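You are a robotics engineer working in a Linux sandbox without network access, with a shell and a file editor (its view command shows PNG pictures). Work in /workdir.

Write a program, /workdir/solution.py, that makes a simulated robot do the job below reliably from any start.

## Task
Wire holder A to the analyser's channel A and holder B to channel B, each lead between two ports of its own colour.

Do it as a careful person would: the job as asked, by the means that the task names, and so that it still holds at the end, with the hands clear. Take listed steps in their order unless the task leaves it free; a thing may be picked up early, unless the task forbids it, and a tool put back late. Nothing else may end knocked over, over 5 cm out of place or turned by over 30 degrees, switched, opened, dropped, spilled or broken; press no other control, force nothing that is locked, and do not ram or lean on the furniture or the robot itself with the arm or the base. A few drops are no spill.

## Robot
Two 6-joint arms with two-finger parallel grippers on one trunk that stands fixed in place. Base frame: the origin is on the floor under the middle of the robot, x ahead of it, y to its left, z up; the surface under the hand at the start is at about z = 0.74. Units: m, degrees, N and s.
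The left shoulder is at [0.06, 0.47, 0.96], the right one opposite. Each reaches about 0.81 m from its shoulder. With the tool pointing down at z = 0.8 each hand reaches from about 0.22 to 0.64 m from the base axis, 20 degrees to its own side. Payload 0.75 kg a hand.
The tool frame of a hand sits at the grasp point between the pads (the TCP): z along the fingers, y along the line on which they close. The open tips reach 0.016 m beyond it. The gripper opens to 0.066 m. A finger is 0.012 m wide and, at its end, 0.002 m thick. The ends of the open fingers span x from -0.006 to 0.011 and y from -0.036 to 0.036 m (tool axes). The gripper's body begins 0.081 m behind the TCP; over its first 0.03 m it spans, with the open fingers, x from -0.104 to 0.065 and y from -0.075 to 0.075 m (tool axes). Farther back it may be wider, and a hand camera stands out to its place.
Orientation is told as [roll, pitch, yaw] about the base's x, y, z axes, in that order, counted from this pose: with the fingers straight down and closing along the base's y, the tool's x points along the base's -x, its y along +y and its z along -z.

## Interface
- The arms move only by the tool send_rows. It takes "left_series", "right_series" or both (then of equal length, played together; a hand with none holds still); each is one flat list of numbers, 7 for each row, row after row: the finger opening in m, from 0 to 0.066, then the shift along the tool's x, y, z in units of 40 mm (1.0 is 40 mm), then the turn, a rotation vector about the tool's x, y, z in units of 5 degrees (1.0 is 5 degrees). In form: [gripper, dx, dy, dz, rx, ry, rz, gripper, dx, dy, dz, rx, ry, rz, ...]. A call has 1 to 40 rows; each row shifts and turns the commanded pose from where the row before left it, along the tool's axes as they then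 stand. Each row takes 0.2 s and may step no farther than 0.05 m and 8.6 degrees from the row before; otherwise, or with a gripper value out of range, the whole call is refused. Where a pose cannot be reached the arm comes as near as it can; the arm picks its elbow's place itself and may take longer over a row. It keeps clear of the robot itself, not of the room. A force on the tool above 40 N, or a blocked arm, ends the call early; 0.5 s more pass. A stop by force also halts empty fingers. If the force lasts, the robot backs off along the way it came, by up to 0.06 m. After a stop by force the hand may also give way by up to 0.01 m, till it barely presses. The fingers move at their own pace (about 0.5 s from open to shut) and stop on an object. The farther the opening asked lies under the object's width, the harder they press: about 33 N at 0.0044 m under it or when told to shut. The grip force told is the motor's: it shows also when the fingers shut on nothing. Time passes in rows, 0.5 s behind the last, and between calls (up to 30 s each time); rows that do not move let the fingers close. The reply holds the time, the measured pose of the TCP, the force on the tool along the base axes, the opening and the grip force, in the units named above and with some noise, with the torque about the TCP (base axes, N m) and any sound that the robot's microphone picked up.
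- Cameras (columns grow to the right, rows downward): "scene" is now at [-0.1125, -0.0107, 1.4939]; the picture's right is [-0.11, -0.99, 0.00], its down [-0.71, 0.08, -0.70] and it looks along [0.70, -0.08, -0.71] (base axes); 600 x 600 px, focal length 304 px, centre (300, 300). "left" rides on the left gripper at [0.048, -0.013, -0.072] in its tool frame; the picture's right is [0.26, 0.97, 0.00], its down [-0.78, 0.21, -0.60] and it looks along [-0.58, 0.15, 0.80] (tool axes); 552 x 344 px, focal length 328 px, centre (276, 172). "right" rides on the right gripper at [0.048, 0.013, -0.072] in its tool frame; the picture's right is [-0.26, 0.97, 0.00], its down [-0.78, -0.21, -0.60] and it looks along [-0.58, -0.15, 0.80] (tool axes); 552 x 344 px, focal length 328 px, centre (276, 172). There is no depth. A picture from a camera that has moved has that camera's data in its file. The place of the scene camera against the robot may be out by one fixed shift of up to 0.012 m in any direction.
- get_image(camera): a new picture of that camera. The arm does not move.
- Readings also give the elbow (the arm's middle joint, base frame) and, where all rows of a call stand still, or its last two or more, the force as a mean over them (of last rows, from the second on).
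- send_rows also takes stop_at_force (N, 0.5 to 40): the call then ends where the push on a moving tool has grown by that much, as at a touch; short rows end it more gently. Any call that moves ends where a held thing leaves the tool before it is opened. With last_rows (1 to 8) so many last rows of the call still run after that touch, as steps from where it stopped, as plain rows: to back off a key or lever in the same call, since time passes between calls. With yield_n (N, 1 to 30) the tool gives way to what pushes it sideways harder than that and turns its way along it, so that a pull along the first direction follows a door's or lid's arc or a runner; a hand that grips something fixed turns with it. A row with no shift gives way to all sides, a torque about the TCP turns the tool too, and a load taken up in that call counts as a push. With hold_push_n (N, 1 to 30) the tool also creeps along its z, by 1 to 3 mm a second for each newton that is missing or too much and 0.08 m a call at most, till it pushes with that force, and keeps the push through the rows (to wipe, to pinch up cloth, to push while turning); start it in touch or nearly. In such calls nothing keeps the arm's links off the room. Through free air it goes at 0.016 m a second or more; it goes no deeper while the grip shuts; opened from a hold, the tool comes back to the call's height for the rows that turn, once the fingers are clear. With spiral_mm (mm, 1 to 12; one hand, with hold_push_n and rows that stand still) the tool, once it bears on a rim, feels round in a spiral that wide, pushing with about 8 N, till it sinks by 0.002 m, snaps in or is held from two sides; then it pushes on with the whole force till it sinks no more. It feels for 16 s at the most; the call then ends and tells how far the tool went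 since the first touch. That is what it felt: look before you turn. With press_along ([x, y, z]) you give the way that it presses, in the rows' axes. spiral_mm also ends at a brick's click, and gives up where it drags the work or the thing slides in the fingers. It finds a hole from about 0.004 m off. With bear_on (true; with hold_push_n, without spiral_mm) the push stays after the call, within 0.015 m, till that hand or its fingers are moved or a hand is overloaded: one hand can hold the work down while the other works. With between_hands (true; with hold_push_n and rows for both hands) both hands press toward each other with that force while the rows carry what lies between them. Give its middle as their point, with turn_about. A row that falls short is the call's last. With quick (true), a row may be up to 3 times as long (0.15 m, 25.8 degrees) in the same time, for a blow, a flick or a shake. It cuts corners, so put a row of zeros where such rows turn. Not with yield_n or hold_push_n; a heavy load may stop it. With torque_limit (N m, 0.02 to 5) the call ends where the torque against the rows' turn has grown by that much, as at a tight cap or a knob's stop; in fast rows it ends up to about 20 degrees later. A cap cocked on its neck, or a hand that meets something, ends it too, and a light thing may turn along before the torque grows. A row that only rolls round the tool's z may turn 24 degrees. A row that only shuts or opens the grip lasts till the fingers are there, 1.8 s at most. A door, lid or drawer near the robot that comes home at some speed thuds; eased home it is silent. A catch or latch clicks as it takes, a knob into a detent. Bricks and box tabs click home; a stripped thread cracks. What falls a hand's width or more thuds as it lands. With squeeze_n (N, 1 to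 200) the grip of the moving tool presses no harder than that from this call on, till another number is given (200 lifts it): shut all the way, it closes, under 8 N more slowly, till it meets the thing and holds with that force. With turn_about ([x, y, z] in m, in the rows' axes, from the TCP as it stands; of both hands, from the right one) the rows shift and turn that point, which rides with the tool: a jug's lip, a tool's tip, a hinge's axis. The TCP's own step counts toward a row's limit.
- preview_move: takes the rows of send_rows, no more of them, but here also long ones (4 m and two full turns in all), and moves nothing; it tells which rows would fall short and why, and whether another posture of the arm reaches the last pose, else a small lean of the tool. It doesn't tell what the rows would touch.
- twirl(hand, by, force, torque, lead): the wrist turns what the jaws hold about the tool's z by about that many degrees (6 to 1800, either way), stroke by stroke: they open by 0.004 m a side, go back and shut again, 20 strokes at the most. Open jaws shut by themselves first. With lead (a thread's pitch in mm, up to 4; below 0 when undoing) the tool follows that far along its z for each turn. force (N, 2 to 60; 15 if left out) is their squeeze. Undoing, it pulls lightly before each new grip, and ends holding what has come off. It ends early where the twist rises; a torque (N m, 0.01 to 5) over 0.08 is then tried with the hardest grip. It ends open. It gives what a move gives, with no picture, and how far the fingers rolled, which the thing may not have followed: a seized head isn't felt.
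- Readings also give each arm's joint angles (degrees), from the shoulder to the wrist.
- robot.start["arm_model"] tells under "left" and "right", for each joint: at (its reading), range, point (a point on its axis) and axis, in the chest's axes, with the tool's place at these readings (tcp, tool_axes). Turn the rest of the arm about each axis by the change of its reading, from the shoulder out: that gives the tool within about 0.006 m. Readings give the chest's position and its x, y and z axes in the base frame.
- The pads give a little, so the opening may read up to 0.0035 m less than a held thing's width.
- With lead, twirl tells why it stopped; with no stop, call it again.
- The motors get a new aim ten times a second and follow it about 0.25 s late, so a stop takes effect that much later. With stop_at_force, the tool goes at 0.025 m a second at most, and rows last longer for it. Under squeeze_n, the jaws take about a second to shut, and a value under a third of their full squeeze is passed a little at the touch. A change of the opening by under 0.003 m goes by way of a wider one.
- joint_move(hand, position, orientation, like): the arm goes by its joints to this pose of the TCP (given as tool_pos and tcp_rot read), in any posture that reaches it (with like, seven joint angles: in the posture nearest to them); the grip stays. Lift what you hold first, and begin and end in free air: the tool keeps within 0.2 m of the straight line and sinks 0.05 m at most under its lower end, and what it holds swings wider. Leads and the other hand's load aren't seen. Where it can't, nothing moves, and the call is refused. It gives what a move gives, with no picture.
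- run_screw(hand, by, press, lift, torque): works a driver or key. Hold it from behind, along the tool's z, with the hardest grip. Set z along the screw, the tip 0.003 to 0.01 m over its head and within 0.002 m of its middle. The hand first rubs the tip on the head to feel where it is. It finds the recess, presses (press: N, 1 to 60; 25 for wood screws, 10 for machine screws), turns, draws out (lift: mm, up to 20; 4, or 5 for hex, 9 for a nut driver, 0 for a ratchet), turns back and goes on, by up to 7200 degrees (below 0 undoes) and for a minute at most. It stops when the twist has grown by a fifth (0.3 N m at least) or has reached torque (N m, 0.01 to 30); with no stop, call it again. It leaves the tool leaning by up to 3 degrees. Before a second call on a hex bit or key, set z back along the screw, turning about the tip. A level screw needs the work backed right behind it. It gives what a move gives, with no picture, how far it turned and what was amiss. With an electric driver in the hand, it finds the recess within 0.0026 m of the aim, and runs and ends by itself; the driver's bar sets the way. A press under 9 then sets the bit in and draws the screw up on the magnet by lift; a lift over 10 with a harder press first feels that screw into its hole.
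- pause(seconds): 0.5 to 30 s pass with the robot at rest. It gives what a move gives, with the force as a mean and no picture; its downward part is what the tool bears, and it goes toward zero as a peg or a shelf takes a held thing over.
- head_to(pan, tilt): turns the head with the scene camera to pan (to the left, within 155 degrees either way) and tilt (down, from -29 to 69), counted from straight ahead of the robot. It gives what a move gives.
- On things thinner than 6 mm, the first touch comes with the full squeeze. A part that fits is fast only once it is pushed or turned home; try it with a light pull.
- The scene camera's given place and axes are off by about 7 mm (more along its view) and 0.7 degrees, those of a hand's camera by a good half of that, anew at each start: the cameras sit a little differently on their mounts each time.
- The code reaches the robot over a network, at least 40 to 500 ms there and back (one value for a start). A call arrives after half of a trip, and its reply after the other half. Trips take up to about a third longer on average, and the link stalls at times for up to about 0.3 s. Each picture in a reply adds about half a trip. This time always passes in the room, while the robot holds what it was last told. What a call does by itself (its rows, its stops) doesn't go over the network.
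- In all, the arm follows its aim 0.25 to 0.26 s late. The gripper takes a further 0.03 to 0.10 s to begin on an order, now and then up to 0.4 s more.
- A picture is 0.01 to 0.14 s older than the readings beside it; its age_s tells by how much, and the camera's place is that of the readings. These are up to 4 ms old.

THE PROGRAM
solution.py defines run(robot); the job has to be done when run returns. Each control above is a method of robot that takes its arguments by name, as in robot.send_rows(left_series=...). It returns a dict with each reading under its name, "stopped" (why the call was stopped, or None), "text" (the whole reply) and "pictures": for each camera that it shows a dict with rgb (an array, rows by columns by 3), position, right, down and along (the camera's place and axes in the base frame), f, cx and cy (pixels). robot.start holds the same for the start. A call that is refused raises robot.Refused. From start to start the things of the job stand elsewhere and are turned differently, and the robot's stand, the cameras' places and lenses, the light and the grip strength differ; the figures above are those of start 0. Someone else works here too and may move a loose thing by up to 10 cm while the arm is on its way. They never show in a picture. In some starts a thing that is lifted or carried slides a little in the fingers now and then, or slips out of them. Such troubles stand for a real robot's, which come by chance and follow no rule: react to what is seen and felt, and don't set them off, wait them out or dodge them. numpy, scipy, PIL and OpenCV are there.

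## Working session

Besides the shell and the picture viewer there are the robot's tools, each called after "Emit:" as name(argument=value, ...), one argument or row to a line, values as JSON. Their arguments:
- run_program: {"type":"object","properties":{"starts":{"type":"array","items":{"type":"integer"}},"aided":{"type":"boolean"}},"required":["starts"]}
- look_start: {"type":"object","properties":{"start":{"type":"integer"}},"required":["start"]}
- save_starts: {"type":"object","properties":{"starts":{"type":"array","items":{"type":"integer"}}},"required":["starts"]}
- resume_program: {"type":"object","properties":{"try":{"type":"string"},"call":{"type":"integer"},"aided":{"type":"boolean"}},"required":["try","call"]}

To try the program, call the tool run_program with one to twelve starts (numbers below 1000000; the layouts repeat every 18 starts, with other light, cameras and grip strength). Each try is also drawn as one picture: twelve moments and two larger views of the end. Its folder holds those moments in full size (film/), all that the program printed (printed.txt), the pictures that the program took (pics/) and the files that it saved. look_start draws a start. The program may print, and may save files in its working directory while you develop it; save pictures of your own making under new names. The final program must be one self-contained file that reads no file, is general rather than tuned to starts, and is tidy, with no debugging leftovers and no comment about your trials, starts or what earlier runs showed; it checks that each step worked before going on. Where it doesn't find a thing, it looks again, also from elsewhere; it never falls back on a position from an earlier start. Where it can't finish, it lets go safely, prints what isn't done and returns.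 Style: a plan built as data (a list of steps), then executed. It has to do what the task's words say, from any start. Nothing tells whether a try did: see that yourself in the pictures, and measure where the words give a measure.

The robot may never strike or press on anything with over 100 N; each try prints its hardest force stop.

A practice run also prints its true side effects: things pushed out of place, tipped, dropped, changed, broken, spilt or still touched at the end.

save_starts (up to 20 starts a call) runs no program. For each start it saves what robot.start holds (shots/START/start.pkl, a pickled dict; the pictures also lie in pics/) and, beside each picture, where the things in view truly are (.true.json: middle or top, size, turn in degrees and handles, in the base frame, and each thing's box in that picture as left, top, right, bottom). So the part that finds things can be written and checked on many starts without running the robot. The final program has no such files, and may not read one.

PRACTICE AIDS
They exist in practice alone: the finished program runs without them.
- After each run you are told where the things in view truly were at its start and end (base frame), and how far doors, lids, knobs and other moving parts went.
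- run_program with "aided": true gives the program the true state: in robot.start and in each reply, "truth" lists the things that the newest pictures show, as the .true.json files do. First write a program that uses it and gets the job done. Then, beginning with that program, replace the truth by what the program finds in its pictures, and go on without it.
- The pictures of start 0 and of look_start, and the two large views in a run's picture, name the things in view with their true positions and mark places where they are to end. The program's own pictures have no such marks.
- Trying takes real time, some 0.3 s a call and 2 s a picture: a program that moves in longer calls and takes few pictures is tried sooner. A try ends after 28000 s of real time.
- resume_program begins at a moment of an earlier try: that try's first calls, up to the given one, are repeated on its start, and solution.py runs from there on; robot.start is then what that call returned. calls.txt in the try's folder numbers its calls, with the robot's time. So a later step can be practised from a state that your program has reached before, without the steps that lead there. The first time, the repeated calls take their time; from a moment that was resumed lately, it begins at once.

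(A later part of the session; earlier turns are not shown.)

```bash
cd /workdir/dev; cat p/30_ports.py p/40_plugs.py
```

```text
# ---------------------------------------------------------------- seeing the ports

def sample(image, pixels):
    """Bilinear samples of an image at an array of pixel positions."""
    pixels = np.asarray(pixels, np.float32)
    grid = pixels if pixels.ndim == 3 else pixels.reshape(1, -1, 2)
    values = cv2.remap(image, grid[..., 0], grid[..., 1], cv2.INTER_LINEAR, borderMode=cv2.BORDER_REPLICATE)
    return values.reshape(pixels.shape[:-1] + image.shape[2:])


def balanced(view):
    """The picture with its colour cast taken out, so that the bench is a middling grey."""
    image = view.rgb.astype(np.float32)
    pixels = image[::4, ::4].reshape(-1, 3)
    light = pixels.sum(axis=1)
    return image * (110 / np.maximum(np.median(pixels[light >= np.median(light)], axis=0), 10))


def bright_colour_masks(image, ratio=1.45):
    r, g, b = image.transpose(2, 0, 1)
    return {"red": (r > ratio * g) & (r > ratio * b) & (r > 30),
            "yellow": (g > ratio * b) & (r > ratio * b) & (r < 1.6 * g) & (r > 40)}


def port_rows(view, ratio):
    """The middles of all rows of a red, a black and a yellow spot that are spaced like ports."""
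    image = balanced(view)
    grey = image.mean(axis=2)
    spots = {}
    for colour, mask in bright_colour_masks(image, ratio).items():
        _, _, stats, middles = cv2.connectedComponentsWithStats(mask.astype(np.uint8))
        spots[colour] = [m for m, s in zip(middles[1:], stats[1:]) if 3 <= s[4] <= 100 and s[2] < 14]
    rows = []
    for red, yellow in itertools.product(spots["red"], spots["yellow"]):
        left, right = view.at_height([red, yellow], PORT_Z)
        span = right - left
        gap, black, other_gap = sample(grey, red + np.outer([0.25, 0.5, 0.75], yellow - red))
        if (abs(np.linalg.norm(span) - 2 * PORT_PITCH) < 0.01 and span[1] < -0.06 and left[0] < 0.75
                and black < 0.7 * min(gap, other_gap)):
            rows.append((left + right) / 2)
    return sorted(rows, key=lambda middle: -middle[1])


def find_panels(view):
    """The four panels, which stand in one line, in the scene picture; None if they do not all show."""
    for ratio in (1.6, 1.4, 1.9, 1.25):
        for rows in itertools.combinations(port_rows(view, ratio), len(PANELS)):
            span = rows[-1] - rows[0]
            yaw = np.arctan2(span[0], -span[1])
            if np.ptp(np.array(rows) @ heading(yaw)) < 0.02 and np.diff(rows, axis=0)[:, 1].max() < -0.1:
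                return [Panel(name, middle, yaw) for name, middle in zip(PANELS, rows)]
    return None


def refine_disc(image, contour):
    """The middle of a whole, dark-on-light elliptic disc to a fraction of a pixel, else None."""
    middle, size, angle = cv2.fitEllipse(contour)
    if min(size) < 6 or max(size) > 130 or abs(cv2.contourArea(contour) / (np.pi * np.prod(size) / 4) - 1) > 0.05:
        return None
    turn = rot_z(np.radians(angle))[:2, :2]
    round_it = np.linspace(0, 2 * np.pi, 32, endpoint=False)
    circle = np.stack([np.cos(round_it), np.sin(round_it)], axis=1)
    rim, outward = (circle * size / 2) @ turn.T + middle, unit((circle / size) @ turn.T)
    if rim.min() < 4 or np.any(rim.max(axis=0) > np.array(image.shape[1::-1]) - 5):
        return None
    across = np.linspace(-3, 3.5, 27)
    profiles = sample(image, rim[:, None] + outward[:, None] * across[:, None])
    inside, outside = np.median(profiles[:, 0], axis=0), np.median(profiles[:, -1], axis=0)
    if outside.mean() < 1.15 * inside.mean() or outside.min() < 0.65 * outside.max():
        return None
    share = (profiles - inside) @ (outside - inside) / np.sum((outside - inside) ** 2)
    clean = (np.abs(share[:, 0]) < 0.25) & (np.abs(share[:, -1] - 1) < 0.25)
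    if clean.mean() < 0.85:
        return None
    share = share[clean]
    share = (share - share[:, :1]) / (share[:, -1:] - share[:, :1])
    depth = across[-1] - (share[:, 1:] + share[:, :-1]).sum(axis=1) / 2 * (across[1] - across[0])
    edge = rim[clean] + outward[clean] * depth[:, None]
    middle, size, angle = cv2.fitEllipse(edge.astype(np.float32))
    radii = np.linalg.norm((edge - middle) @ rot_z(np.radians(angle))[:2, :2] / size, axis=1)
    return np.array(middle) if radii.std() * min(size) < 0.3 else None


def find_discs(view):
    """The colour and pixel of every port that a hand picture shows whole."""
    image = balanced(view)
    smooth = cv2.GaussianBlur(image, (0, 0), 0.7)
    grey = smooth.mean(axis=2)
    masks = bright_colour_masks(smooth)
    masks["black"] = ((grey < 0.5 * cv2.dilate(grey, np.ones((25, 25))))
                      & (smooth[..., :2].max(axis=2) < 1.4 * smooth[..., 2] + 6))
    discs = []
    for colour, mask in masks.items():
        for contour in cv2.findContours(mask.astype(np.uint8), cv2.RETR_EXTERNAL, cv2.CHAIN_APPROX_NONE)[0]:
            middle = refine_disc(image, contour) if 25 < len(contour) < 450 else None
            if middle is not None:
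                discs.append((colour, middle))
    return discs


def disc_pixel(place, axes, focal, centre, panel, colour):
    """Where the middle of a port's ellipse lies in a picture."""
    middle = (panel.port(colour) - place) @ axes
    side, up = heading(panel.yaw + np.pi / 2) @ axes, axes[2]
    pole = middle * middle[2] - DISC_RADIUS ** 2 * (side * side[2] + up * up[2])
    return pole[:2] / max(pole[2], 1e-6) * focal + centre


def match_discs(discs, camera, panels, slack):
    """Tell which port each disc is, allowing for one common shift of up to slack pixels."""
    expected = {c: np.array([disc_pixel(*camera, panel, c) for panel in panels]) for c in COLOURS}
    best, least = [], (-2, slack)
    for colour, pixel in discs:
        for shift in pixel - expected[colour]:
            gaps = [np.linalg.norm(expected[c] + shift - p, axis=1) for c, p in discs]
            pairs = [(int(g.argmin()), c, p) for g, (c, p) in zip(gaps, discs) if g.min() < 12]
            if np.linalg.norm(shift) < slack and (-len(pairs), np.linalg.norm(shift)) < least:
                best, least = pairs, (-len(pairs), np.linalg.norm(shift))
    return best


class Calibration:
    """Fits both arms' joint and camera errors, and the panels' places, to all ports seen."""

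    ARM_SPREAD = np.r_[np.radians([1, 0.4, 0.4, 3, 3, 3]), [0.005] * 3, np.radians([0.35] * 3), [0.005] * 3]

    def __init__(self, arms, panels):
        self.arms, self.panels = arms, panels
        self.rough = np.array([[*p.middle[:2], p.yaw] for p in panels])
        self.values = np.zeros(30 + self.rough.size)
        self.pictures = []

    def add(self, arm, view):
        self.pictures.append((arm, arm.q.copy(), (view.focal, view.centre), find_discs(view)))

    def unpack(self, values):
        places = self.rough + values[30:].reshape(-1, 3)
        panels = [Panel(name, np.array([x, y, PORT_Z]), yaw) for name, (x, y, yaw) in zip(PANELS, places)]
        return {arm: values[15 * i:15 * i + 15] for i, arm in enumerate(self.arms)}, panels

    def sightings(self, values, slack):
        errors, panels = self.unpack(values)
        matched = [(arm, q, lens, match_discs(discs, arm.camera(q, errors[arm]) + lens, panels, slack))
                   for arm, q, lens, discs in self.pictures]
        return [sighting for sighting in matched if sighting[-1]]

    def residuals(self, values, sightings):
        errors, panels = self.unpack(values)
        moves = values[30:].reshape(-1, 3)
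        parts = [errors[arm] / self.ARM_SPREAD for arm in self.arms]
        parts.append(((moves - 0.75 * moves.mean(axis=0)) / [0.012, 0.012, 0.05]).ravel())  # they are off together
        analyser = heading(panels[1].yaw) @ (panels[2].middle - panels[1].middle)
        parts.append([analyser / 0.0003, (panels[1].yaw - panels[2].yaw) / 0.001])
        for arm, q, lens, pairs in sightings:
            camera = arm.camera(q, errors[arm]) + lens
            parts += [(disc_pixel(*camera, panels[i], c) - p) / 0.3 for i, c, p in pairs]
        return np.concatenate(parts)

    def fit(self, per_arm, per_panel):
        """Correct the arms and the panels, if each has so many sightings and all agree; tell whether they do."""
        values = self.values
        for slack, scale in ((90, 30.0), (60, 3.0), (20, 3.0)):
            sightings = self.sightings(values, slack)
            result = least_squares(self.residuals, values, loss="cauchy", f_scale=scale, x_scale=0.01,
                                   max_nfev=15, ftol=1e-4, args=(sightings,))
            values = result.x
        seen = [index for *_, pairs in sightings for index, _, _ in pairs]
        if (any(sum(sighting[0] is arm for sighting in sightings) < per_arm for arm in self.arms)
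                or np.bincount(seen, minlength=len(PANELS)).min() < per_panel
                or np.median(np.abs(result.fun[len(values) + 2:])) > 1):
            return False
        self.values = values
        errors, self.panels[:] = self.unpack(values)
        for arm in self.arms:
            arm.errors = errors[arm].copy()
        return True


# ---------------------------------------------------------------- seeing the plugs

def finger_outline(arm, side, opening):
    """Corners, in the tool frame, of a hull around one finger."""
    stations = [(0.016, -0.0022, 0.008, 0.002), (-0.02, -0.010, 0.0165, 0.02), (-0.055, -0.018, 0.0245, 0.04)]
    return np.array([[x, side * (opening / 2 + y), z] for z, back, front, thick in stations
                     for x in (back, front) for y in (0.0, thick * (x == back) + 0.75 * thick * (x == front))])


def finger_mask(arm, view, margin=4):
    mask = np.zeros(view.rgb.shape[:2], np.uint8)
    for side in (-1, 1):
        corners = hand_view(arm, view).pixel(finger_outline(arm, side, arm.width))
        cv2.fillConvexPoly(mask, cv2.convexHull(np.round(corners).astype(np.int32)), 1)
    return cv2.dilate(mask, np.ones((2 * margin + 1,) * 2)) > 0


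def ramp(values, low, high):
    return np.clip((values - low) / (high - low), 0, 1)


def colour_scores(image, bench):
    """How much, from 0 to 1, each pixel looks like the three leads and like a pin."""
    r, g, b = np.moveaxis((image + 4) / (bench + 4), -1, 0)
    redness, yellowness = (r - g) / (r + g), (g - b) / (g + b)
    red = ramp(redness - np.maximum(yellowness, 0), 0.18, 0.4)
    yellow = ramp(yellowness, 0.18, 0.4) * (redness > -0.05) * (redness < 0.3)
    warmth = (r - b) / (r + b)
    black = ramp(np.maximum(r, g), 0.72, 0.5) * ramp(warmth, 0.16, 0.06)
    metal = np.maximum(ramp(warmth, 0.04, 0.16), ramp(b, 1.08, 1.3)) * (1 - red)
    return np.stack([red, black, yellow, metal])


@dataclass(eq=False)
class Plug:
    """A plug lying on the bench: the middle of its body and the way its pin points."""
    colour: str
    middle: np.ndarray
    yaw: float
    score: float = 0.0

    def at(self, along, across=0.0):
        along, across = np.broadcast_arrays(along, across)
        return (self.middle + np.multiply.outer(along, heading(self.yaw))
                + np.multiply.outer(across, heading(self.yaw + np.pi / 2)))

    def overlaps(self, other):
        along = np.linspace(-HALF_BODY, HALF_BODY, 8)
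        return np.linalg.norm(self.at(along)[:, None] - other.at(along), axis=-1).min() < 0.007


def patch(alongs, acrosses):
    """A grid of points beside a plug's axis, from millimetres."""
    return np.array(list(itertools.product(alongs, acrosses))) / 1000


def bare_bench(image, known):
    """The bench's colour under each cell of a map, with leads and their shadows taken out."""
    colour = np.median(image[known], axis=0)
    light = np.where(known, (image / colour).min(axis=2), 1.0).astype(np.float32)
    coarse = np.clip(light[::3, ::3] * 128, 0, 255).astype(np.uint8)
    coarse = cv2.morphologyEx(cv2.medianBlur(coarse, 3), cv2.MORPH_CLOSE, np.ones((9, 9)))
    smooth = cv2.GaussianBlur(np.minimum(coarse / 128.0, 1.5), (0, 0), 1.5)
    return colour * cv2.resize(smooth, light.shape[::-1])[..., None]


class BenchMap:
    """Hand pictures redrawn as one map of the bench, with a score for each colour in every cell."""

    CELL = 0.001

    def __init__(self, low, high):
        self.low = np.array(low[:2], float)
        x, y = np.meshgrid(*(np.arange(a, b, self.CELL) for a, b in zip(low[:2], high[:2])), indexing="ij")
        self.points = np.stack([x, y, np.full_like(x, PLUG_Z)], axis=-1).astype(np.float32)
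        self.steepness = np.zeros(x.shape, np.float32)
        self.scores = np.zeros((len(COLOURS) + 1,) + x.shape, np.float32)  # the last is for bare metal

    def add(self, view, hidden):
        """Take from a picture the cells that it shows more steeply than the earlier ones did."""
        pixels = view.pixel(self.points)
        known = view.shows(self.points, 1) & (sample(hidden.astype(np.float32), pixels) < 0.1)
        if known.sum() < 500:
            return
        image = sample(view.rgb.astype(np.float32), pixels)
        steepness = known * unit(view.place - self.points)[..., 2]
        better = steepness > self.steepness
        self.steepness[better] = steepness[better]
        self.scores[:, better] = colour_scores(image[better], bare_bench(image, known)[better])

    def cell(self, points):
        return ((np.asarray(points)[..., :2] - self.low) / self.CELL)[..., ::-1]

    def score(self, colour, points):
        return sample(self.scores[(COLOURS + ("metal",)).index(colour)], self.cell(points))

    def other(self, colour, points):
        """How much points look like a bright lead of another colour."""
        return np.max([self.score(other, points) for other in ("red", "yellow") if other != colour], axis=0)

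    def seen(self, points):
        return sample(np.pad((self.steepness > 0).astype(np.float32), 1), self.cell(points) + 1) > 0.9

    def plugs(self, colour, likely_yaw=None):
        """All likely plugs of a colour that lie in view, the clearest first."""
        core = cv2.getStructuringElement(cv2.MORPH_ELLIPSE, (11, 11)).astype(np.float32)
        own, metal = self.solid(colour), self.scores[-1] * (1 - self.scores[COLOURS.index(colour)])
        fill = cv2.filter2D(own, -1, core / core.sum())
        fits = []
        while fill.max() > 0.55 and len(fits) < 30:
            row, column = np.unravel_index(fill.argmax(), fill.shape)
            cv2.circle(fill, (int(column), int(row)), 14, 0.0, -1)
            fits.append(self.match(colour, own, metal, self.points[row, column, :2], likely_yaw))
        found = []
        for plug in sorted(fits, key=lambda fit: -fit.score):
            if plug.score > 0.5 and not any(plug.overlaps(other) for other in found):
                found.append(plug)
        return found

    def solid(self, colour):
        """A colour's scores with the gleam along a black plug filled in."""
        scores = self.scores[COLOURS.index(colour)]
        if colour != "black":
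            return scores
        filled = cv2.morphologyEx(scores, cv2.MORPH_CLOSE, cv2.getStructuringElement(cv2.MORPH_ELLIPSE, (9, 9)))
        return np.maximum(scores, filled * (1 - self.scores[[0, 2]].max(axis=0)))

    def match(self, colour, own, metal, spot, likely_yaw):
        """The best fit of a plug's outline near a thick patch of its colour; a likely yaw tells its ends apart."""
        parts = [(own, 0.25, patch(range(-12, 13, 3), (0,))),
                 (own, 0.55, patch(range(-12, 13, 3), (-4.5, 4.5))),
                 (own, -0.4, patch(range(-12, 13, 4), (-8.5, 8.5))),
                 (own, 0.15, patch((-17, -20, -23, -26), (0,))),
                 (own, -0.25, patch((16.5, 19), (-4.5, 4.5))),
                 (own, -0.15, patch((-17, -21), (-6.5, 6.5))),
                 (own, -0.25, patch((22, 26, 34, 38), (-1.5, 1.5))),
                 (metal, 0.25, patch((18, 21, 24, 27), (0,))),
                 (metal, -0.25, patch((20, 25), (-6, 6)))]
        middles, yaws = spot + patch(range(-12, 13, 3), range(-12, 13, 3)), np.radians(np.arange(0, 360, 12))
        for _ in range(2):
            turns = np.stack([rot_z(yaw)[:2, :2].T for yaw in yaws])
            fits = np.zeros((len(middles), len(yaws)))
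            if likely_yaw is not None:
                fits -= 0.2 * (np.cos(yaws - likely_yaw) < 0)
            for layer, weight, shape in parts:
                cells = self.cell(middles[:, None, None] + shape @ turns).reshape(len(middles), -1, 2)
                fits += weight * sample(layer, cells).reshape(*fits.shape, -1).mean(axis=2)
            i, j = np.unravel_index(fits.argmax(), fits.shape)
            plug = Plug(colour, np.r_[middles[i], PLUG_Z], wrap(yaws[j]), fits[i, j])
            middles = middles[i] + patch(range(-4, 5), range(-4, 5))
            yaws = yaws[j] + np.radians(np.arange(-12, 13, 2))
        return plug


# ---------------------------------------------------------------- following the cables

@dataclass(eq=False)
class Lead:
    """Two ends, each a loose Plug or the Port that it is in, and the cable from one to the other."""
    ends: tuple
    cable: np.ndarray
    score: float

    def nearness(self, points):
        return cdist(points, evenly(self.cable, 0.002)).min(axis=1)

    def broken_by(self, other, bench):
        """Whether this cable's colour has a gap where it meets another."""
        line = evenly(self.cable, 0.001)
        around = line[other.nearness(line) < 0.005, None, :2] + patch((-1, 0, 1), (-1, 0, 1))
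        return len(around) > 0 and bench.score(self.ends[0].colour, around).max(axis=1).min() < 0.55

    def lies_under(self, other, bench):
        """Black seems broken by any bright colour near it, so there the other cable has to be whole."""
        return self.broken_by(other, bench) and not (self.ends[0].colour == "black" and other.broken_by(self, bench))


class CableFinder:
    """Finds the cheapest ways over a map, where only a cable of one colour is cheap."""

    STRIDE = 2

    def __init__(self, bench, colour):
        thin = (slice(None, None, self.STRIDE),) * 2
        own = ramp(cv2.dilate(bench.solid(colour), np.ones((2, 2)))[thin], 0.1, 0.6)
        hidden = cv2.dilate(np.maximum(bench.scores[:3].max(axis=0), bench.steepness == 0), np.ones((3, 3)))[thin]
        cost = (1 + 2 * (1 - own) + 20 * (1 - np.maximum(own, ramp(hidden, 0.1, 0.6)))).ravel()
        self.points = bench.points[thin].reshape(-1, 3)
        index = np.arange(own.size).reshape(own.shape)
        pairs = [(index[1:], index[:-1]), (index[:, 1:], index[:, :-1]),
                 (index[1:, 1:], index[:-1, :-1]), (index[1:, :-1], index[:-1, 1:])]
        a, b = (np.concatenate([pair[side].ravel() for pair in pairs]) for side in (0, 1))
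        lengths = np.linalg.norm(self.points[a] - self.points[b], axis=1)
        self.graph = coo_matrix((lengths * (cost[a] + cost[b]) / 2, (a, b)), (own.size,) * 2).tocsr()

    def node(self, point):
        return int(np.argmin(np.sum((self.points[:, :2] - point[:2]) ** 2, axis=1)))

    def ways(self, start, goals):
        """For each goal, the way to it and how much more it costs than plain cable; None if too dear."""
        costs, before = dijkstra(self.graph, directed=False, indices=self.node(start), return_predecessors=True,
                                 limit=2.0)
        for goal in goals:
            nodes = [self.node(goal)]
            while before[nodes[-1]] >= 0:
                nodes.append(before[nodes[-1]])
            way = self.points[nodes[::-1]].astype(float)
            yield (way, costs[nodes[0]] - length(way)) if len(nodes) > 1 else None


def length(line):
    return np.linalg.norm(np.diff(line, axis=0), axis=1).sum()


def evenly(line, spacing):
    run = np.r_[0, np.cumsum(np.linalg.norm(np.diff(line, axis=0), axis=1))]
    stations = np.linspace(0, run[-1], int(run[-1] / spacing) + 2)
    return np.stack([np.interp(stations, run, coordinate) for coordinate in line.T], axis=1)


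def kinks(line):
    """By how many radians in all a line bends more sharply than a cable would."""
    steps = np.diff(evenly(line, 0.012), axis=0)
    return np.maximum(np.abs(wrap(np.diff(np.arctan2(steps[:, 1], steps[:, 0])))) - 0.8, 0).sum()


def find_leads(bench, room, colour):
    """The unfinished leads of a colour, and the clear plugs whose other end is not found."""
    waiting = [port for port in room.plugged if port.colour == colour and port.partner() not in room.plugged]
    unfinished = sum(not {Port(i, colour), Port(i + 1, colour)} <= room.plugged for i in (0, 2))
    loose = bench.plugs(colour)[:8] if unfinished else []
    ends = waiting + loose
    shapes = [room.plug_in(end) for end in waiting] + loose
    boots = [shape.at(-HALF_BODY - BOOT_LENGTH) for shape in shapes]
    finder, leads = CableFinder(bench, colour), []
    for i in range(len(ends) - 1):
        others = range(max(i + 1, len(waiting)), len(ends))
        for j, found in zip(others, finder.ways(boots[i], [boots[j] for j in others])):
            if found is None:
                continue
            cable, extra = evenly(found[0], 0.006), found[1]
            spare = length(cable) - CABLE_LENGTH
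            if i < len(waiting):
                doubt = 0.8 * extra + 8 * max(spare - 0.04, -spare - 0.12, 0)
                doubt += 0.3 * kinks(np.vstack([cable[min(8, len(cable) - 1):], shapes[j].middle]))
            else:
                doubt = 2 * extra + 8 * max(abs(spare) - 0.025, 0)
                doubt += 0.3 * kinks(np.vstack([shapes[i].middle, cable, shapes[j].middle]))
            leads.append(Lead((ends[i], ends[j]), cable, min(shapes[i].score, shapes[j].score) - doubt))
    choices = [choice for count in range(unfinished + 1) for choice in itertools.combinations(leads, count)
               if len({id(end) for lead in choice for end in lead.ends}) == 2 * count
               and sum(isinstance(lead.ends[0], Plug) for lead in choice) <= unfinished - len(waiting)]
    best = max(choices, key=lambda choice: sum(lead.score - 0.2 for lead in choice))
    taken = {id(end) for lead in best for end in lead.ends}
    return list(best), [plug for plug in loose if id(plug) not in taken and plug.score > 0.85]
```

```bash
cd /workdir/dev; cat p/45_hold.py p/50_room.py
```

```text
# ---------------------------------------------------------------- seeing the plug in the hand

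@dataclass
class Hold:
    """Where a held plug is in the tool frame: the middle of its body and the way its pin points."""
    colour: str
    middle: np.ndarray
    pointing: np.ndarray

    @classmethod
    def of(cls, plug, pose):
        """Shut fingers bring a plug into their middle plane."""
        flat = np.array([1.0, 0.0, 1.0])
        return cls(plug.colour, flat * ((plug.middle - pose[0]) @ pose[1]), unit(flat * (heading(plug.yaw) @ pose[1])))

    def tip(self):
        return self.middle + self.pointing * (HALF_BODY + PIN_LENGTH[self.colour])

    def pose_for(self, middle, yaw, roll=0.0):
        """The hand's pose that has the plug level at a place."""
        axes = tool_axes(yaw, np.arctan2(self.pointing[2], -self.pointing[0]), roll)
        return middle - axes @ self.middle, axes

    def pose_at(self, room, port, depth, roll):
        """The hand's pose that has the pin's tip on a port's axis, at a depth in its hole."""
        middle = room.place(port) + room.axis(port) * (depth - HALF_BODY - PIN_LENGTH[self.colour])
        return self.pose_for(middle, room.panels[port.panel].yaw, roll)

    def moved(self, change):
        """Shifted along itself, across in the fingers' plane and sideways, then pitched and slewed."""
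        side = np.array([0.0, 1.0, 0.0])
        across = unit(np.cross(self.pointing, side))
        return Hold(self.colour, self.middle + change[:3] @ [self.pointing, across, side],
                    unit(self.pointing + np.tan(change[3]) * across + np.tan(change[4]) * side))

    def outline(self, view):
        """Pixels on the plug's outline in a picture whose camera is in the tool frame, and their outward ways."""
        toward = view.place - self.middle
        toward -= (toward @ self.pointing) * self.pointing
        along, radius, angle, end = OUTLINE.T
        angle = np.where(end == 0, np.sign(angle) * np.arccos(radius / np.linalg.norm(toward)), angle)
        near, side = unit(toward), np.cross(self.pointing, unit(toward))
        radial = np.outer(np.cos(angle), near) + np.outer(np.sin(angle), side)
        points = self.middle + np.outer(along, self.pointing) + radius[:, None] * radial
        tangents = np.where(end[:, None] == 0, self.pointing, np.cross(self.pointing, radial))
        pixels = view.pixel(points)
        normals = unit(view.pixel(points + 1e-4 * tangents) - pixels)[:, ::-1] * [1, -1]
        outward = np.sum((view.pixel(points + 1e-4 * radial) - pixels) * normals, axis=1)
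        return pixels, normals * np.sign(outward)[:, None]


# Points on a plug's outline: how far along, how far from its axis, at what angle, and whether on an end.
OUTLINE = np.array([(along, 0.00575, side, 0) for along in np.linspace(-0.012, 0.012, 9) for side in (-1, 1)]
                   + [(along, 0.0054 + 0.11 * along, side, 0) for along in (-0.02, -0.0215, -0.023) for side in (-1, 1)]
                   + [(0.0139, 0.0055, angle, 1) for angle in np.linspace(-1.2, 1.2, 12)]
                   + [(-0.0139, 0.0055, side * angle, 1) for angle in (1.8, 2.0, 2.2) for side in (-1, 1)])
PLUG_CONTRAST = {"red": 0.6, "black": 0.2, "yellow": 0.65}  # the least by which a plug stands out in that picture


def plug_likeness(view, colour):
    """A picture that is the brighter the more a pixel looks like a plug of a colour."""
    r, g, b = np.moveaxis(cv2.GaussianBlur(view.rgb.astype(np.float32), (0, 0), 0.7) + 8, -1, 0)
    if colour == "black":
        return -0.6 * np.log(np.maximum(r, b))
    return 2 * ((r - g) / (r + g) if colour == "red" else (g - b) / (g + b))


def fit_hold(view, hold):
    """Where a held plug is by its outline in a hand picture, and the share of the outline that shows."""
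    likeness = plug_likeness(view, hold.colour)
    spread = np.array([0.004, 0.001, 0.0008, 0.025, 0.015])

    def steps(change, offsets, gap):
        pixels, normals = hold.moved(change).outline(view)
        places = pixels[:, None] + offsets[:, None] * normals[:, None]
        inside, outside = (sample(likeness, places + way * gap * normals[:, None]) for way in (-1, 1))
        return places, normals, inside - outside

    def merit(change):
        return np.clip(steps(change, np.zeros(1), 2.5)[2], -0.1, 0.3).mean() - 0.004 * np.linalg.norm(change / spread)

    change = max((np.array([a / 1000, b / 1000, y / 1000, pitch, 0.0]) for a, b, y, pitch in itertools.product(
        range(-10, 11), (-6, -3, 0, 3, 6), (-1, 0, 1), (-0.3, -0.15, 0, 0.15, 0.25, 0.35))), key=merit)
    for reach in (5.0, 3.0, 2.0):
        offsets = np.arange(-reach, reach + 0.1, 0.25)
        places, normals, contrast = steps(change, offsets, 1.2)
        best = contrast.argmax(axis=1)
        edges = places[np.arange(len(best)), best]
        weights = ramp(contrast.max(axis=1), 0.04, 0.2) * (np.abs(offsets[best]) < reach)

        def residuals(values):
            misses = np.sum((hold.moved(values).outline(view)[0] - edges) * normals, axis=1)
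            return np.r_[weights * misses / 0.7, values / spread]

        result = least_squares(residuals, change, loss="cauchy", f_scale=1.5, x_scale=spread)
        change = result.x
    return hold.moved(change), np.mean((weights > 0.5) & (np.abs(result.fun[:len(weights)]) < 1.5))


# ---------------------------------------------------------------- keeping clear

def block(*spans, spacing=0.025):
    """A grid of points over a block."""
    return np.array(list(itertools.product(*(np.linspace(a, b, int(abs(b - a) / spacing) + 2) for a, b in spans))))


FINGER = np.array([[x, y * (0.002 + 0.42 * up), 0.016 - up] for up in np.arange(0, 0.072, 0.006)
                   for x in (-0.0022 - 0.22 * up, 0.003, 0.008 + 0.22 * up) for y in (0, 1)])
HAND_BODY = np.vstack([block((-0.026, 0.022), (-0.03, 0.03), (-0.053, -0.066)),
                       block((-0.027, 0.022), (-0.075, 0.075), (-0.081, -0.104)),
                       block((-0.104, -0.07), (-0.024, 0.024), (-0.09, -0.13)),
                       block((0.04, 0.064), (-0.024, 0.024), (-0.066, -0.09)),
                       block((-0.035, 0.035), (-0.035, 0.035), (-0.13, -0.23), spacing=0.08)])


def hand_points(opening):
    """Points, in the tool frame, on the fingers, their slides and rail, the cameras and the wrist."""
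    finger = FINGER + [0, opening / 2, 0]
    return np.vstack([finger, finger * [1, -1, 1], HAND_BODY])


class Room:
    """The panels, which of their ports hold a plug, and all that a hand has to keep clear of."""

    def __init__(self, panels, margin=0.0):
        self.panels = panels
        self.margin = margin  # by how much the panels' places may still be off
        self.plugged = set()

    def place(self, port):
        return self.panels[port.panel].port(port.colour)

    def axis(self, port):
        return heading(self.panels[port.panel].yaw)

    def plug_in(self, port):
        """A plug that is fully home in a port."""
        return Plug(port.colour, self.place(port) - HALF_BODY * self.axis(port), self.panels[port.panel].yaw, 1.2)

    def under_loops(self, point, ports=ALL_PORTS):
        """From 0 at its rim to 1, how far a point lies in the place where the leads of these ports hang when wired."""
        offsets = [(point - (self.place(port) + self.place(port.partner())) / 2)[:2] / LOOP_REACH for port in ports]
        return 1 - min([1.0] + [(x ** 4 + y ** 4) ** 0.25 for x, y in offsets])

    def hemmed_in(self, point, port):
        """Whether the lead of a port, once wired, hangs over a point or has a plug close beside it."""
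        return (self.under_loops(point, [port]) > 0
                or min(distance(point, self.place(end)) for end in (port, port.partner())) < 0.085)

    def bench(self):
        """The corners of the part of the bench on which the leads lie."""
        face = np.mean([panel.middle[0] for panel in self.panels])
        return (np.array([face - BENCH_DEPTH, self.panels[-1].middle[1] - 0.28]),
                np.array([face + 0.12, self.panels[0].middle[1] + 0.33]))

    def boxes(self):
        """Holders, analyser, seated plugs, the deck, the clutter and the side wall, as (origin, axes, low, high)."""
        holder_a, channel_a, channel_b, holder_b = self.panels
        width = distance(channel_a.middle, channel_b.middle) / 2 + 0.064
        cases = [(holder_a.middle, holder_a.yaw, 0.066, 0.1, 0.045),
                 ((channel_a.middle + channel_b.middle) / 2, channel_a.yaw, width, 0.16, 0.075),
                 (holder_b.middle, holder_b.yaw, 0.066, 0.1, 0.045)]
        boxes = [(origin, rot_z(yaw), (0.0, -half, TABLE_Z - PORT_Z), (depth, half, top))
                 for origin, yaw, half, depth, top in cases]
        boxes += [(self.place(port), rot_z(self.panels[port.panel].yaw), (-0.038, -0.006, -0.007), (0, 0.006, 0.006))
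                  for port in self.plugged]
        low, high = self.bench()
        return boxes + [(np.zeros(3), np.eye(3), (-0.3, -0.6, TABLE_Z), (0.175, 0.6, 0.84)),
                        (np.zeros(3), np.eye(3), (low[0], high[1] + 0.01, TABLE_Z), (high[0], high[1] + 0.2, 0.88)),
                        (np.zeros(3), np.eye(3), (0.1, low[1] - 0.1, TABLE_Z), (0.9, low[1] - 0.025, 1.3))]

    def distance(self, points):
        """How far each point is from the nearest box; below zero inside one."""
        origins, axes, lows, highs = (np.array(part)[:, None] for part in zip(*self.boxes()))
        local = (points - origins) @ axes[:, 0]
        outside = np.maximum(lows - local, local - highs)
        return (np.linalg.norm(np.maximum(outside, 0), axis=-1) + np.minimum(outside.max(axis=-1), 0)).min(axis=0)

    def clearance(self, pose, opening, held=()):
        """The gap between a hand, with the points of what it holds, and the boxes."""
        points = pose[0] + np.vstack([hand_points(opening), *held]) @ pose[1].T
        return min(self.distance(points).min() - self.margin, points[2 * len(FINGER):, 2].min() - TABLE_Z)

    def mask(self, view):
        """The pixels in which a box hides the bench."""
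        mask = np.zeros(view.rgb.shape[:2], np.uint8)
        for origin, axes, low, high in self.boxes():
            points = origin + block(*zip(low, high), spacing=0.04) @ axes.T
            points = points[view.local(points)[:, 2] > 0.02]
            if len(points):
                cv2.fillConvexPoly(mask, cv2.convexHull(np.round(view.pixel(points)).astype(np.int32)), 1)
        return cv2.dilate(mask, np.ones((5, 5))) > 0


def seating_gap(view, room, port):
    """How far a plug stands out of its port, by where its body ends as seen from above; infinite if it is out."""
    likeness, axis, middle = plug_likeness(view, port.colour), room.axis(port), room.plug_in(port).middle
    ways = np.array([axis, unit(np.cross(axis, view.place - middle))])
    parts = [patch(along, (-across, across)) for along, across in
             ((range(-12, -1, 2), 4.2), (range(-12, -1, 2), 7.8), (range(-21, -15), 5.0))]

    def merit(gap, aside):
        body, beside, behind = (sample(likeness, view.pixel(middle + (part + [-gap, aside]) @ ways)).mean()
                                for part in parts)
        return body - (beside + behind) / 2

    best, gap = max((merit(gap, aside), gap) for gap, aside in patch(range(-2, 18), np.arange(-4, 4.1, 0.5)))
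    return gap if best > PLUG_CONTRAST[port.colour] else np.inf
```

```bash
cd /workdir/dev; cat p/60_plan.py
```

```text
# ---------------------------------------------------------------- choosing grips

HOVER = 0.026


@dataclass
class Grip:
    """A way to take a lying thing: the hand's lean, where along it the fingers' heels go, their opening."""
    arm: Arm
    tilt: float
    roll: float
    ahead: float
    opening: float
    cost: float = 0.0

    def pose(self, plug, above=0.0, radius=PLUG_RADIUS):
        """With the fingers just down on the bench, or drawn back from there by above."""
        axes = tool_axes(plug.yaw, self.tilt, self.roll)
        down = rot_z(plug.yaw) @ rot_x(self.roll) @ -UP
        depth = (radius - 0.0004 - (radius + 0.002) * abs(np.sin(self.roll))) / np.cos(self.roll)
        centre = np.r_[plug.at(self.ahead)[:2], TABLE_Z + radius]
        return centre + down * (depth - above) - axes @ FINGER_HEEL, axes


def strain(arm, pose):
    """From 0 for an easy posture upward; infinite where the arm cannot work."""
    q = arm.solve(*pose)
    if q is None:
        return np.inf
    lift, elbow, wrist = np.degrees(q[[1, 2, 4]])
    if lift > 66 or elbow < 21 or wrist < 16:
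        return np.inf
    near_limit = ramp(lift, 63, 66) + ramp(elbow, 28, 21) + ramp(wrist, 20, 16)
    return ramp(elbow, 55, 26) + ramp(wrist, 30, 18) + 5 * near_limit


def tightness(gap, ample):
    """The cost of having less than an ample gap; infinite with none."""
    return 4 * ramp(gap, ample, 0.0) if gap > 0 else np.inf


def winding(arm, pose, goal):
    """The cost of carrying a plug so that the hand has to turn the long way round, which winds up its cable."""
    start, end = arm.solve(*pose), arm.solve(*goal)
    return np.inf if start is None or end is None else 4 * ramp(abs(swing(start, end)), 3.3, 4.2)


def best_seat(room, arm, hold, port):
    """The cost of the best way to push a held plug into a port, and the hand's roll about the plug."""
    best = (np.inf, 0.0)
    for roll in np.radians([0, 10, -10, 20, -20, 30, -30, 40, -40]):
        cost = (roll / 0.5) ** 2
        if cost < best[0]:
            poses = [hold.pose_at(room, port, depth, roll) for depth in (PIN_LENGTH[port.colour], -0.03)]
            cost += max(strain(arm, pose) for pose in poses)
        if cost < best[0]:
            best = min(best, (cost + tightness(room.clearance(poses[0], 0.02), 0.005), roll))
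    return best


def crowding(bench, plug, ahead, opening, radius=PLUG_RADIUS):
    """How much of the bench under and between the fingers is taken up by something else."""
    along = np.arange(ahead - 0.003, ahead + 0.0115, 0.002)[:, None]
    across = np.linspace(radius + 0.0025, opening / 2 + 0.004, 4)
    weights = {"red": 1.0, "yellow": 1.0, "black": ramp(across - radius, 0.003, 0.009)}  # its shadow looks black too
    return max(np.mean(np.max([weights[c] * bench.score(c, plug.at(along, side * across)) for c in COLOURS], axis=0))
               for side in (-1, 1))


def covering(bench, plug):
    """How much of a plug lies under a lead of another colour."""
    points = plug.at(np.arange(-0.014, 0.013, 0.002)[:, None], np.array([-0.003, 0.0, 0.003]))
    return np.mean(bench.other(plug.colour, points) if plug.colour == "black" else 1 - bench.score(plug.colour, points))


def best_grip(room, bench, arms, plug, port=None, radius=PLUG_RADIUS):
    """The best grip on a lying plug, with which the same arm can also seat it if a port is given; or None."""
    spans = sorted((8 * crowding(bench, plug, ahead, opening, radius) + 40 * abs(ahead + 0.006) + extra, ahead, opening)
                   for ahead in (-0.006, -0.008, -0.01, -0.0035, -0.001)
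                   for extra, opening in ((0.0, 2 * radius + 0.011), (0.3, 2 * radius + 0.006)))
    choices = {next(span for span in spans if span[1] <= most) for most in (-0.001, -0.006, -0.008, -0.01)}
    options = sorted((cost + ((tilt - 18) / 20) ** 2 + (roll / 20) ** 2, tilt, roll, ahead, opening)
                     for tilt in (18, 11, 26, 34, 5, -4, -14) for roll in (0, 8, -8, 15, -15, 21, -21, 27, -27, 33, -33)
                     for cost, ahead, opening in choices if tilt > 10 or ahead == -0.01)
    best = None
    for arm in arms:
        seats = {}
        for cost, tilt, roll, ahead, opening in options:
            if best and cost >= best.cost:
                break
            grip = Grip(arm, np.radians(tilt), np.radians(roll), ahead, opening, cost)
            pose = grip.pose(plug, radius=radius)
            grip.cost += max(strain(arm, pose), strain(arm, grip.pose(plug, HOVER, radius)))
            if port and grip.cost < np.inf:
                hold = Hold.of(plug, pose)
                if (tilt, ahead) not in seats:
                    seats[tilt, ahead] = best_seat(room, arm, hold, port)
                seat_cost, seat_roll = seats[tilt, ahead]
                grip.cost += seat_cost + winding(arm, pose, hold.pose_at(room, port, 0.0, seat_roll))
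            if grip.cost < (best.cost if best else np.inf):
                grip.cost += tightness(room.clearance(pose, opening) - 0.005, 0.007) / 2
            if grip.cost < (best.cost if best else np.inf):
                best = grip
    return best


def clutter(bench, plug):
    """How much of the bench around a place for a plug is taken up or unseen."""
    shares = []
    for back, front, aside in ((0.04, 0.036, 0.024), (0.024, 0.03, 0.012)):
        points = plug.at(np.arange(-back, front, 0.003)[:, None], np.arange(-aside, aside + 0.001, 0.003))
        shares.append(np.mean(np.max([bench.score(c, points) for c in COLOURS] + [~bench.seen(points)], axis=0)))
    return sum(shares)


def open_spots(room):
    """A grid of places on the bench that are well clear of the panels, of hanging leads and of its edge."""
    low, high = room.bench()
    spots = block((max(low[0] + 0.045, 0.25), low[0] + BENCH_DEPTH - 0.07), (low[1] + 0.08, high[1] - 0.08),
                  (PLUG_Z, PLUG_Z), spacing=0.018)[::2]
    return [spot for spot in spots if not room.under_loops(spot + [0.012, 0, 0])]


def resting_place(room, bench, arms, arm, hold, origin, port, anchor):
    """Where to take a held plug from a pose, its cable coming from an anchor, to grip it anew; or None."""
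    options = []
    for spot, yaw in itertools.product(open_spots(room), np.radians([0, 30, -30, 60, -60, 90, -90])):
        cost = 4 * distance(spot, origin[0]) + (3 * distance(spot, room.place(port)) if port else 0)
        cost += 0.3 * abs(wrap(yaw - tool_angles(origin[1])[0])) * (anchor is None)
        if anchor is not None:
            span = distance(spot, anchor)  # a cable that is pushed together throws a loop
            cost += 40 * max(span - 0.27, 0) + 30 * max(0.2 - span, 0) - heading(yaw) @ unit(spot - anchor)
        options.append((cost, len(options), Plug(hold.colour, spot, yaw)))
    options = sorted((cost + 12 * clutter(bench, plug), i, plug) for cost, i, plug in sorted(options)[:700])
    for _, _, plug in options[:250]:
        pose = hold.pose_for(plug.middle, plug.yaw)
        if strain(arm, pose) + winding(arm, origin, pose) < 0.7 and room.clearance(pose, 0.024) > 0.01:
            grip = best_grip(room, bench, arms, plug, port)
            if grip and grip.cost < 2.5:
                return plug
    return None


# ---------------------------------------------------------------- the plan

@dataclass
class Take:
    """Look closely at a lying plug and pick it up, in a grip that suits a port if one is given."""
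    plug: Plug
    grip: Grip
    port: Port = None


@dataclass
class Seat:
    """Push the held plug into a port until it snaps home."""
    port: Port


@dataclass
class DrawOut:
    """Grip a plug that stands out of its port by a gap, and draw it out to be seated anew."""
    port: Port
    gap: float


@dataclass
class LayDown:
    """Put the held plug, whose cable comes from an anchor, in an open place where it can be taken for a port."""
    port: Port
    anchor: np.ndarray = None
    place: Plug = None  # found with the plug in the hand, if not before


@dataclass
class Drag:
    """Draw a plug that cannot be gripped into the open, by a piece of its cable."""
    piece: Plug
    grip: Grip
    goal: np.ndarray


class Planner:
    """Makes the list of steps for the lead that is best wired next."""

    def __init__(self, room, bench, arms, failures):
        self.room, self.bench, self.arms, self.failures = room, bench, arms, failures
        self.leads = []
        self.stuck = set()  # leads with a plug that cannot be gripped where it lies

    def plan(self):
        found = [find_leads(self.bench, self.room, colour) for colour in COLOURS]
        self.leads = [lead for leads, _ in found for lead in leads]
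        options, plugs = [], []
        for leads, singles in found:
            plugs += singles + [end for lead in leads for end in lead.ends if isinstance(end, Plug)]
            options += [option for lead in leads for option in self.for_lead(lead, leads)]
            options += [option for plug in singles for option in self.for_single(plug, leads)]
        options = [(cost + self.harm(steps, plugs), steps) for cost, steps in options if steps]
        for _, steps in sorted(options, key=lambda option: option[0]):
            if not isinstance(steps[-1], LayDown) or self.find_place(*steps):
                return steps
        return []

    def last_resort(self, spared):
        """Take out again the plug around which most of an unfinished lead lies, for that may be caught on it."""
        def tangle(port):
            around = self.room.place(port)[:2] + patch(range(-60, 1, 3), range(-24, 25, 3))
            return sum(self.bench.score(empty.colour, around).mean() for empty in set(ALL_PORTS) - self.room.plugged
                       if empty.panel // 2 == port.panel // 2 and empty.colour != port.colour)

        port = max(self.room.plugged - set(spared), key=tangle, default=None)
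        return [DrawOut(port, 0.0), LayDown(port)] if port and tangle(port) > 0.02 else []

    def find_place(self, take, lay_down):
        pose = take.grip.pose(take.plug)
        lay_down.place = resting_place(self.room, self.bench, self.arms, take.grip.arm, Hold.of(take.plug, pose), pose,
                                       lay_down.port, lay_down.anchor)
        return lay_down.place

    def free_ports(self, colour, y, other_y=None):
        """The empty pair of ports, left one first, for a lead that lies at y while its twin lies at other_y."""
        pairs = [pair for pair in ((Port(i, colour), Port(i + 1, colour)) for i in (0, 2))
                 if self.room.plugged.isdisjoint(pair)]
        if other_y is None:
            other_y = (self.room.panels[1].middle[1] + self.room.panels[2].middle[1]) / 2
        return pairs[0 if y > other_y else -1] if pairs else None

    def for_lead(self, lead, leads):
        doubt = 3 * max(0.9 - lead.score, 0)
        if isinstance(lead.ends[0], Port):
            for cost, steps in self.for_plug(lead.ends[1], lead.ends[0].partner(), lead):
                yield cost + doubt - 3, steps
            return
        twins = [other.cable[:, 1].mean() for other in leads if other is not lead and isinstance(other.ends[0], Plug)]
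        ports = self.free_ports(lead.ends[0].colour, lead.cable[:, 1].mean(), *twins)
        jobs = list(zip(sorted(lead.ends, key=lambda end: -end.middle[1]), ports))
        for (first, first_port), (second, second_port) in (jobs, jobs[::-1]):
            for cost, steps in self.for_plug(first, first_port, lead):
                if isinstance(steps[-1], Seat):
                    later_cost, later = self.follow_up(first_port, second, second_port)
                    yield cost + doubt + later_cost, steps + later
                else:
                    yield cost + doubt + 2, steps

    def follow_up(self, first_port, plug, port):
        """The cost of going on with a lead's second plug, and the steps for it if it will stay where it is."""
        anchor = self.room.plug_in(first_port).at(-0.06)
        pulled = distance(anchor, plug.middle) - CABLE_LENGTH
        place = plug.middle + max(pulled, 0) * unit(anchor - plug.middle)
        overhung = self.room.under_loops(place, self.room.plugged) > 0
        self.room.plugged.add(first_port)
        grip = best_grip(self.room, self.bench, self.arms, plug, port)
        self.room.plugged.remove(first_port)
        cost = min(grip.cost if grip else np.inf, 4) + self.trouble(plug)
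        if pulled > 0:
            return 0.4 * cost + 0.5 + 5 * pulled + 4 * overhung, []
        if overhung or cost >= 4:
            return 0.8 * cost + 4 * overhung, []
        return 0.8 * cost, [Take(plug, grip, port), Seat(port)]

    def for_single(self, plug, leads):
        """A plug whose cable cannot be followed is used only where it can belong to just one lead."""
        ports = [port for port in ALL_PORTS if port.colour == plug.colour and port not in self.room.plugged]
        waiting = [port for port in ports if port.partner() in self.room.plugged
                   and not any(lead.ends[0] == port.partner() for lead in leads)]
        whole = sum(isinstance(lead.ends[0], Plug) for lead in leads)
        empty = sum(port.partner() in ports for port in ports) // 2
        if len(waiting) == 1 and whole == empty:
            port, doubt = waiting[0], 0
        elif not waiting and whole < empty:
            twins = [lead.cable[:, 1].mean() for lead in leads if isinstance(lead.ends[0], Plug)]
            pair = self.free_ports(plug.colour, plug.at(-CABLE_LENGTH / 2)[1], *twins)
            port, doubt = pair[int(plug.yaw < 0)], 5
        else:
            return
        for cost, steps in self.for_plug(plug, port, None):
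            yield cost + doubt, steps

    def for_plug(self, plug, port, lead):
        """The ways to get on with one plug, each as its cost and its steps."""
        options = []
        grip = best_grip(self.room, self.bench, self.arms, plug, port)
        if grip:
            options.append((grip.cost + self.trouble(plug), [Take(plug, grip, port), Seat(port)]))
        others = set(ALL_PORTS) - self.room.plugged - {port, port.partner()}
        in_the_way = sum(self.room.hemmed_in(plug.middle, other) for other in others) / 2
        if not grip or grip.cost > 2 or in_the_way:
            grip = best_grip(self.room, self.bench, self.arms, plug)
            anchor = lead and lead.cable[0 if plug is lead.ends[1] else -1]
            if grip:
                cost = grip.cost + self.trouble(plug) + 2.5 + self.room.under_loops(plug.middle) - 0.5 * in_the_way
                options.append((cost, [Take(plug, grip), LayDown(port, anchor)]))
        if lead and not options:
            self.stuck.add(lead)
        if lead and all(cost > 4 for cost, _ in options):
            options += self.drags(plug, lead)
        return options

    def trouble(self, plug):
        """The cost of what lies on a plug, of a cable that would be gripped with it, and of grips that failed there."""
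        body = plug.at(np.arange(-0.01, 0.02, 0.004))
        snug = any(lead.nearness(body).min() < 0.011 for lead in self.leads if plug not in lead.ends)
        on_pin = self.bench.other(plug.colour, plug.at(*patch(range(16, 29, 2), (-5, 5)).T)).mean()
        return 12 * covering(self.bench, plug) + 8 * on_pin + 2 * snug + 2.5 * self.failed_near(plug.middle)

    def failed_near(self, point):
        return sum(distance(point, spot) < 0.012 for spot in self.failures)

    def drags(self, plug, lead):
        cable = evenly(lead.cable if plug is lead.ends[0] else lead.cable[::-1], 0.01)
        for i in range(2, min(len(cable) - 6, 19), 2):
            tangent = cable[i - 1] - cable[i + 1]
            piece = Plug(plug.colour, cable[i], np.arctan2(tangent[1], tangent[0]))
            grip = best_grip(self.room, self.bench, self.arms, piece, radius=CABLE_RADIUS)
            goal = grip and self.drag_goal(plug, piece, grip, cable, i)
            if goal is not None:
                cost = 4.5 + grip.cost + 0.05 * i + 4 * covering(self.bench, piece) + 2.5 * self.failed_near(cable[i])
                yield cost, [Drag(piece, grip, goal)]

    def drag_goal(self, plug, piece, grip, cable, index):
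        """Where to take a piece of cable so that the plug behind it comes to lie in the open."""
        trailing, rest = length(cable[:index + 1]) + 0.024, length(cable[index:])
        options = []
        for spot in open_spots(self.room):
            pull = distance(spot, plug.middle) - trailing
            if 0.04 < pull < 0.16:
                way = unit(plug.middle - spot)
                end = Plug(plug.colour, spot + way * trailing, np.arctan2(way[1], way[0]))
                cost = (15 * clutter(self.bench, end) + 5 * pull + 40 * max(distance(spot, cable[-1]) - rest + 0.03, 0)
                        + 40 * max(0.08 - self.room.distance(end.middle[None])[0], 0))
                options.append((cost, len(options), spot))
        for _, _, spot in sorted(options):
            pose = grip.pose(Plug(plug.colour, spot, piece.yaw), radius=CABLE_RADIUS)
            if strain(grip.arm, pose) < np.inf and self.room.clearance(pose, grip.opening) > 0.01:
                return spot
        return None

    def harm(self, steps, plugs):
        """The cost of hanging a cable over other plugs or their way out, or of lifting other leads with it."""
        if isinstance(steps[0], Drag):
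            return 1.0
        lead = next((lead for lead in self.leads if steps[0].plug in lead.ends), None)
        lifted = sum(lead.lies_under(other, self.bench) for other in self.leads if lead and other is not lead)
        if not isinstance(steps[-1], Seat):
            return 1.0 + lifted
        own, port = lead.ends if lead else [steps[0].plug], steps[-1].port
        covered = sum(self.room.hemmed_in(plug.middle, port) for plug in plugs if plug not in own)
        trapped = sum(any(self.room.under_loops(point, [port]) for point in other.cable[::5])
                      for other in self.stuck if other is not lead)
        return 10.0 * covered + 6.0 * trapped + 2.5 * lifted
```

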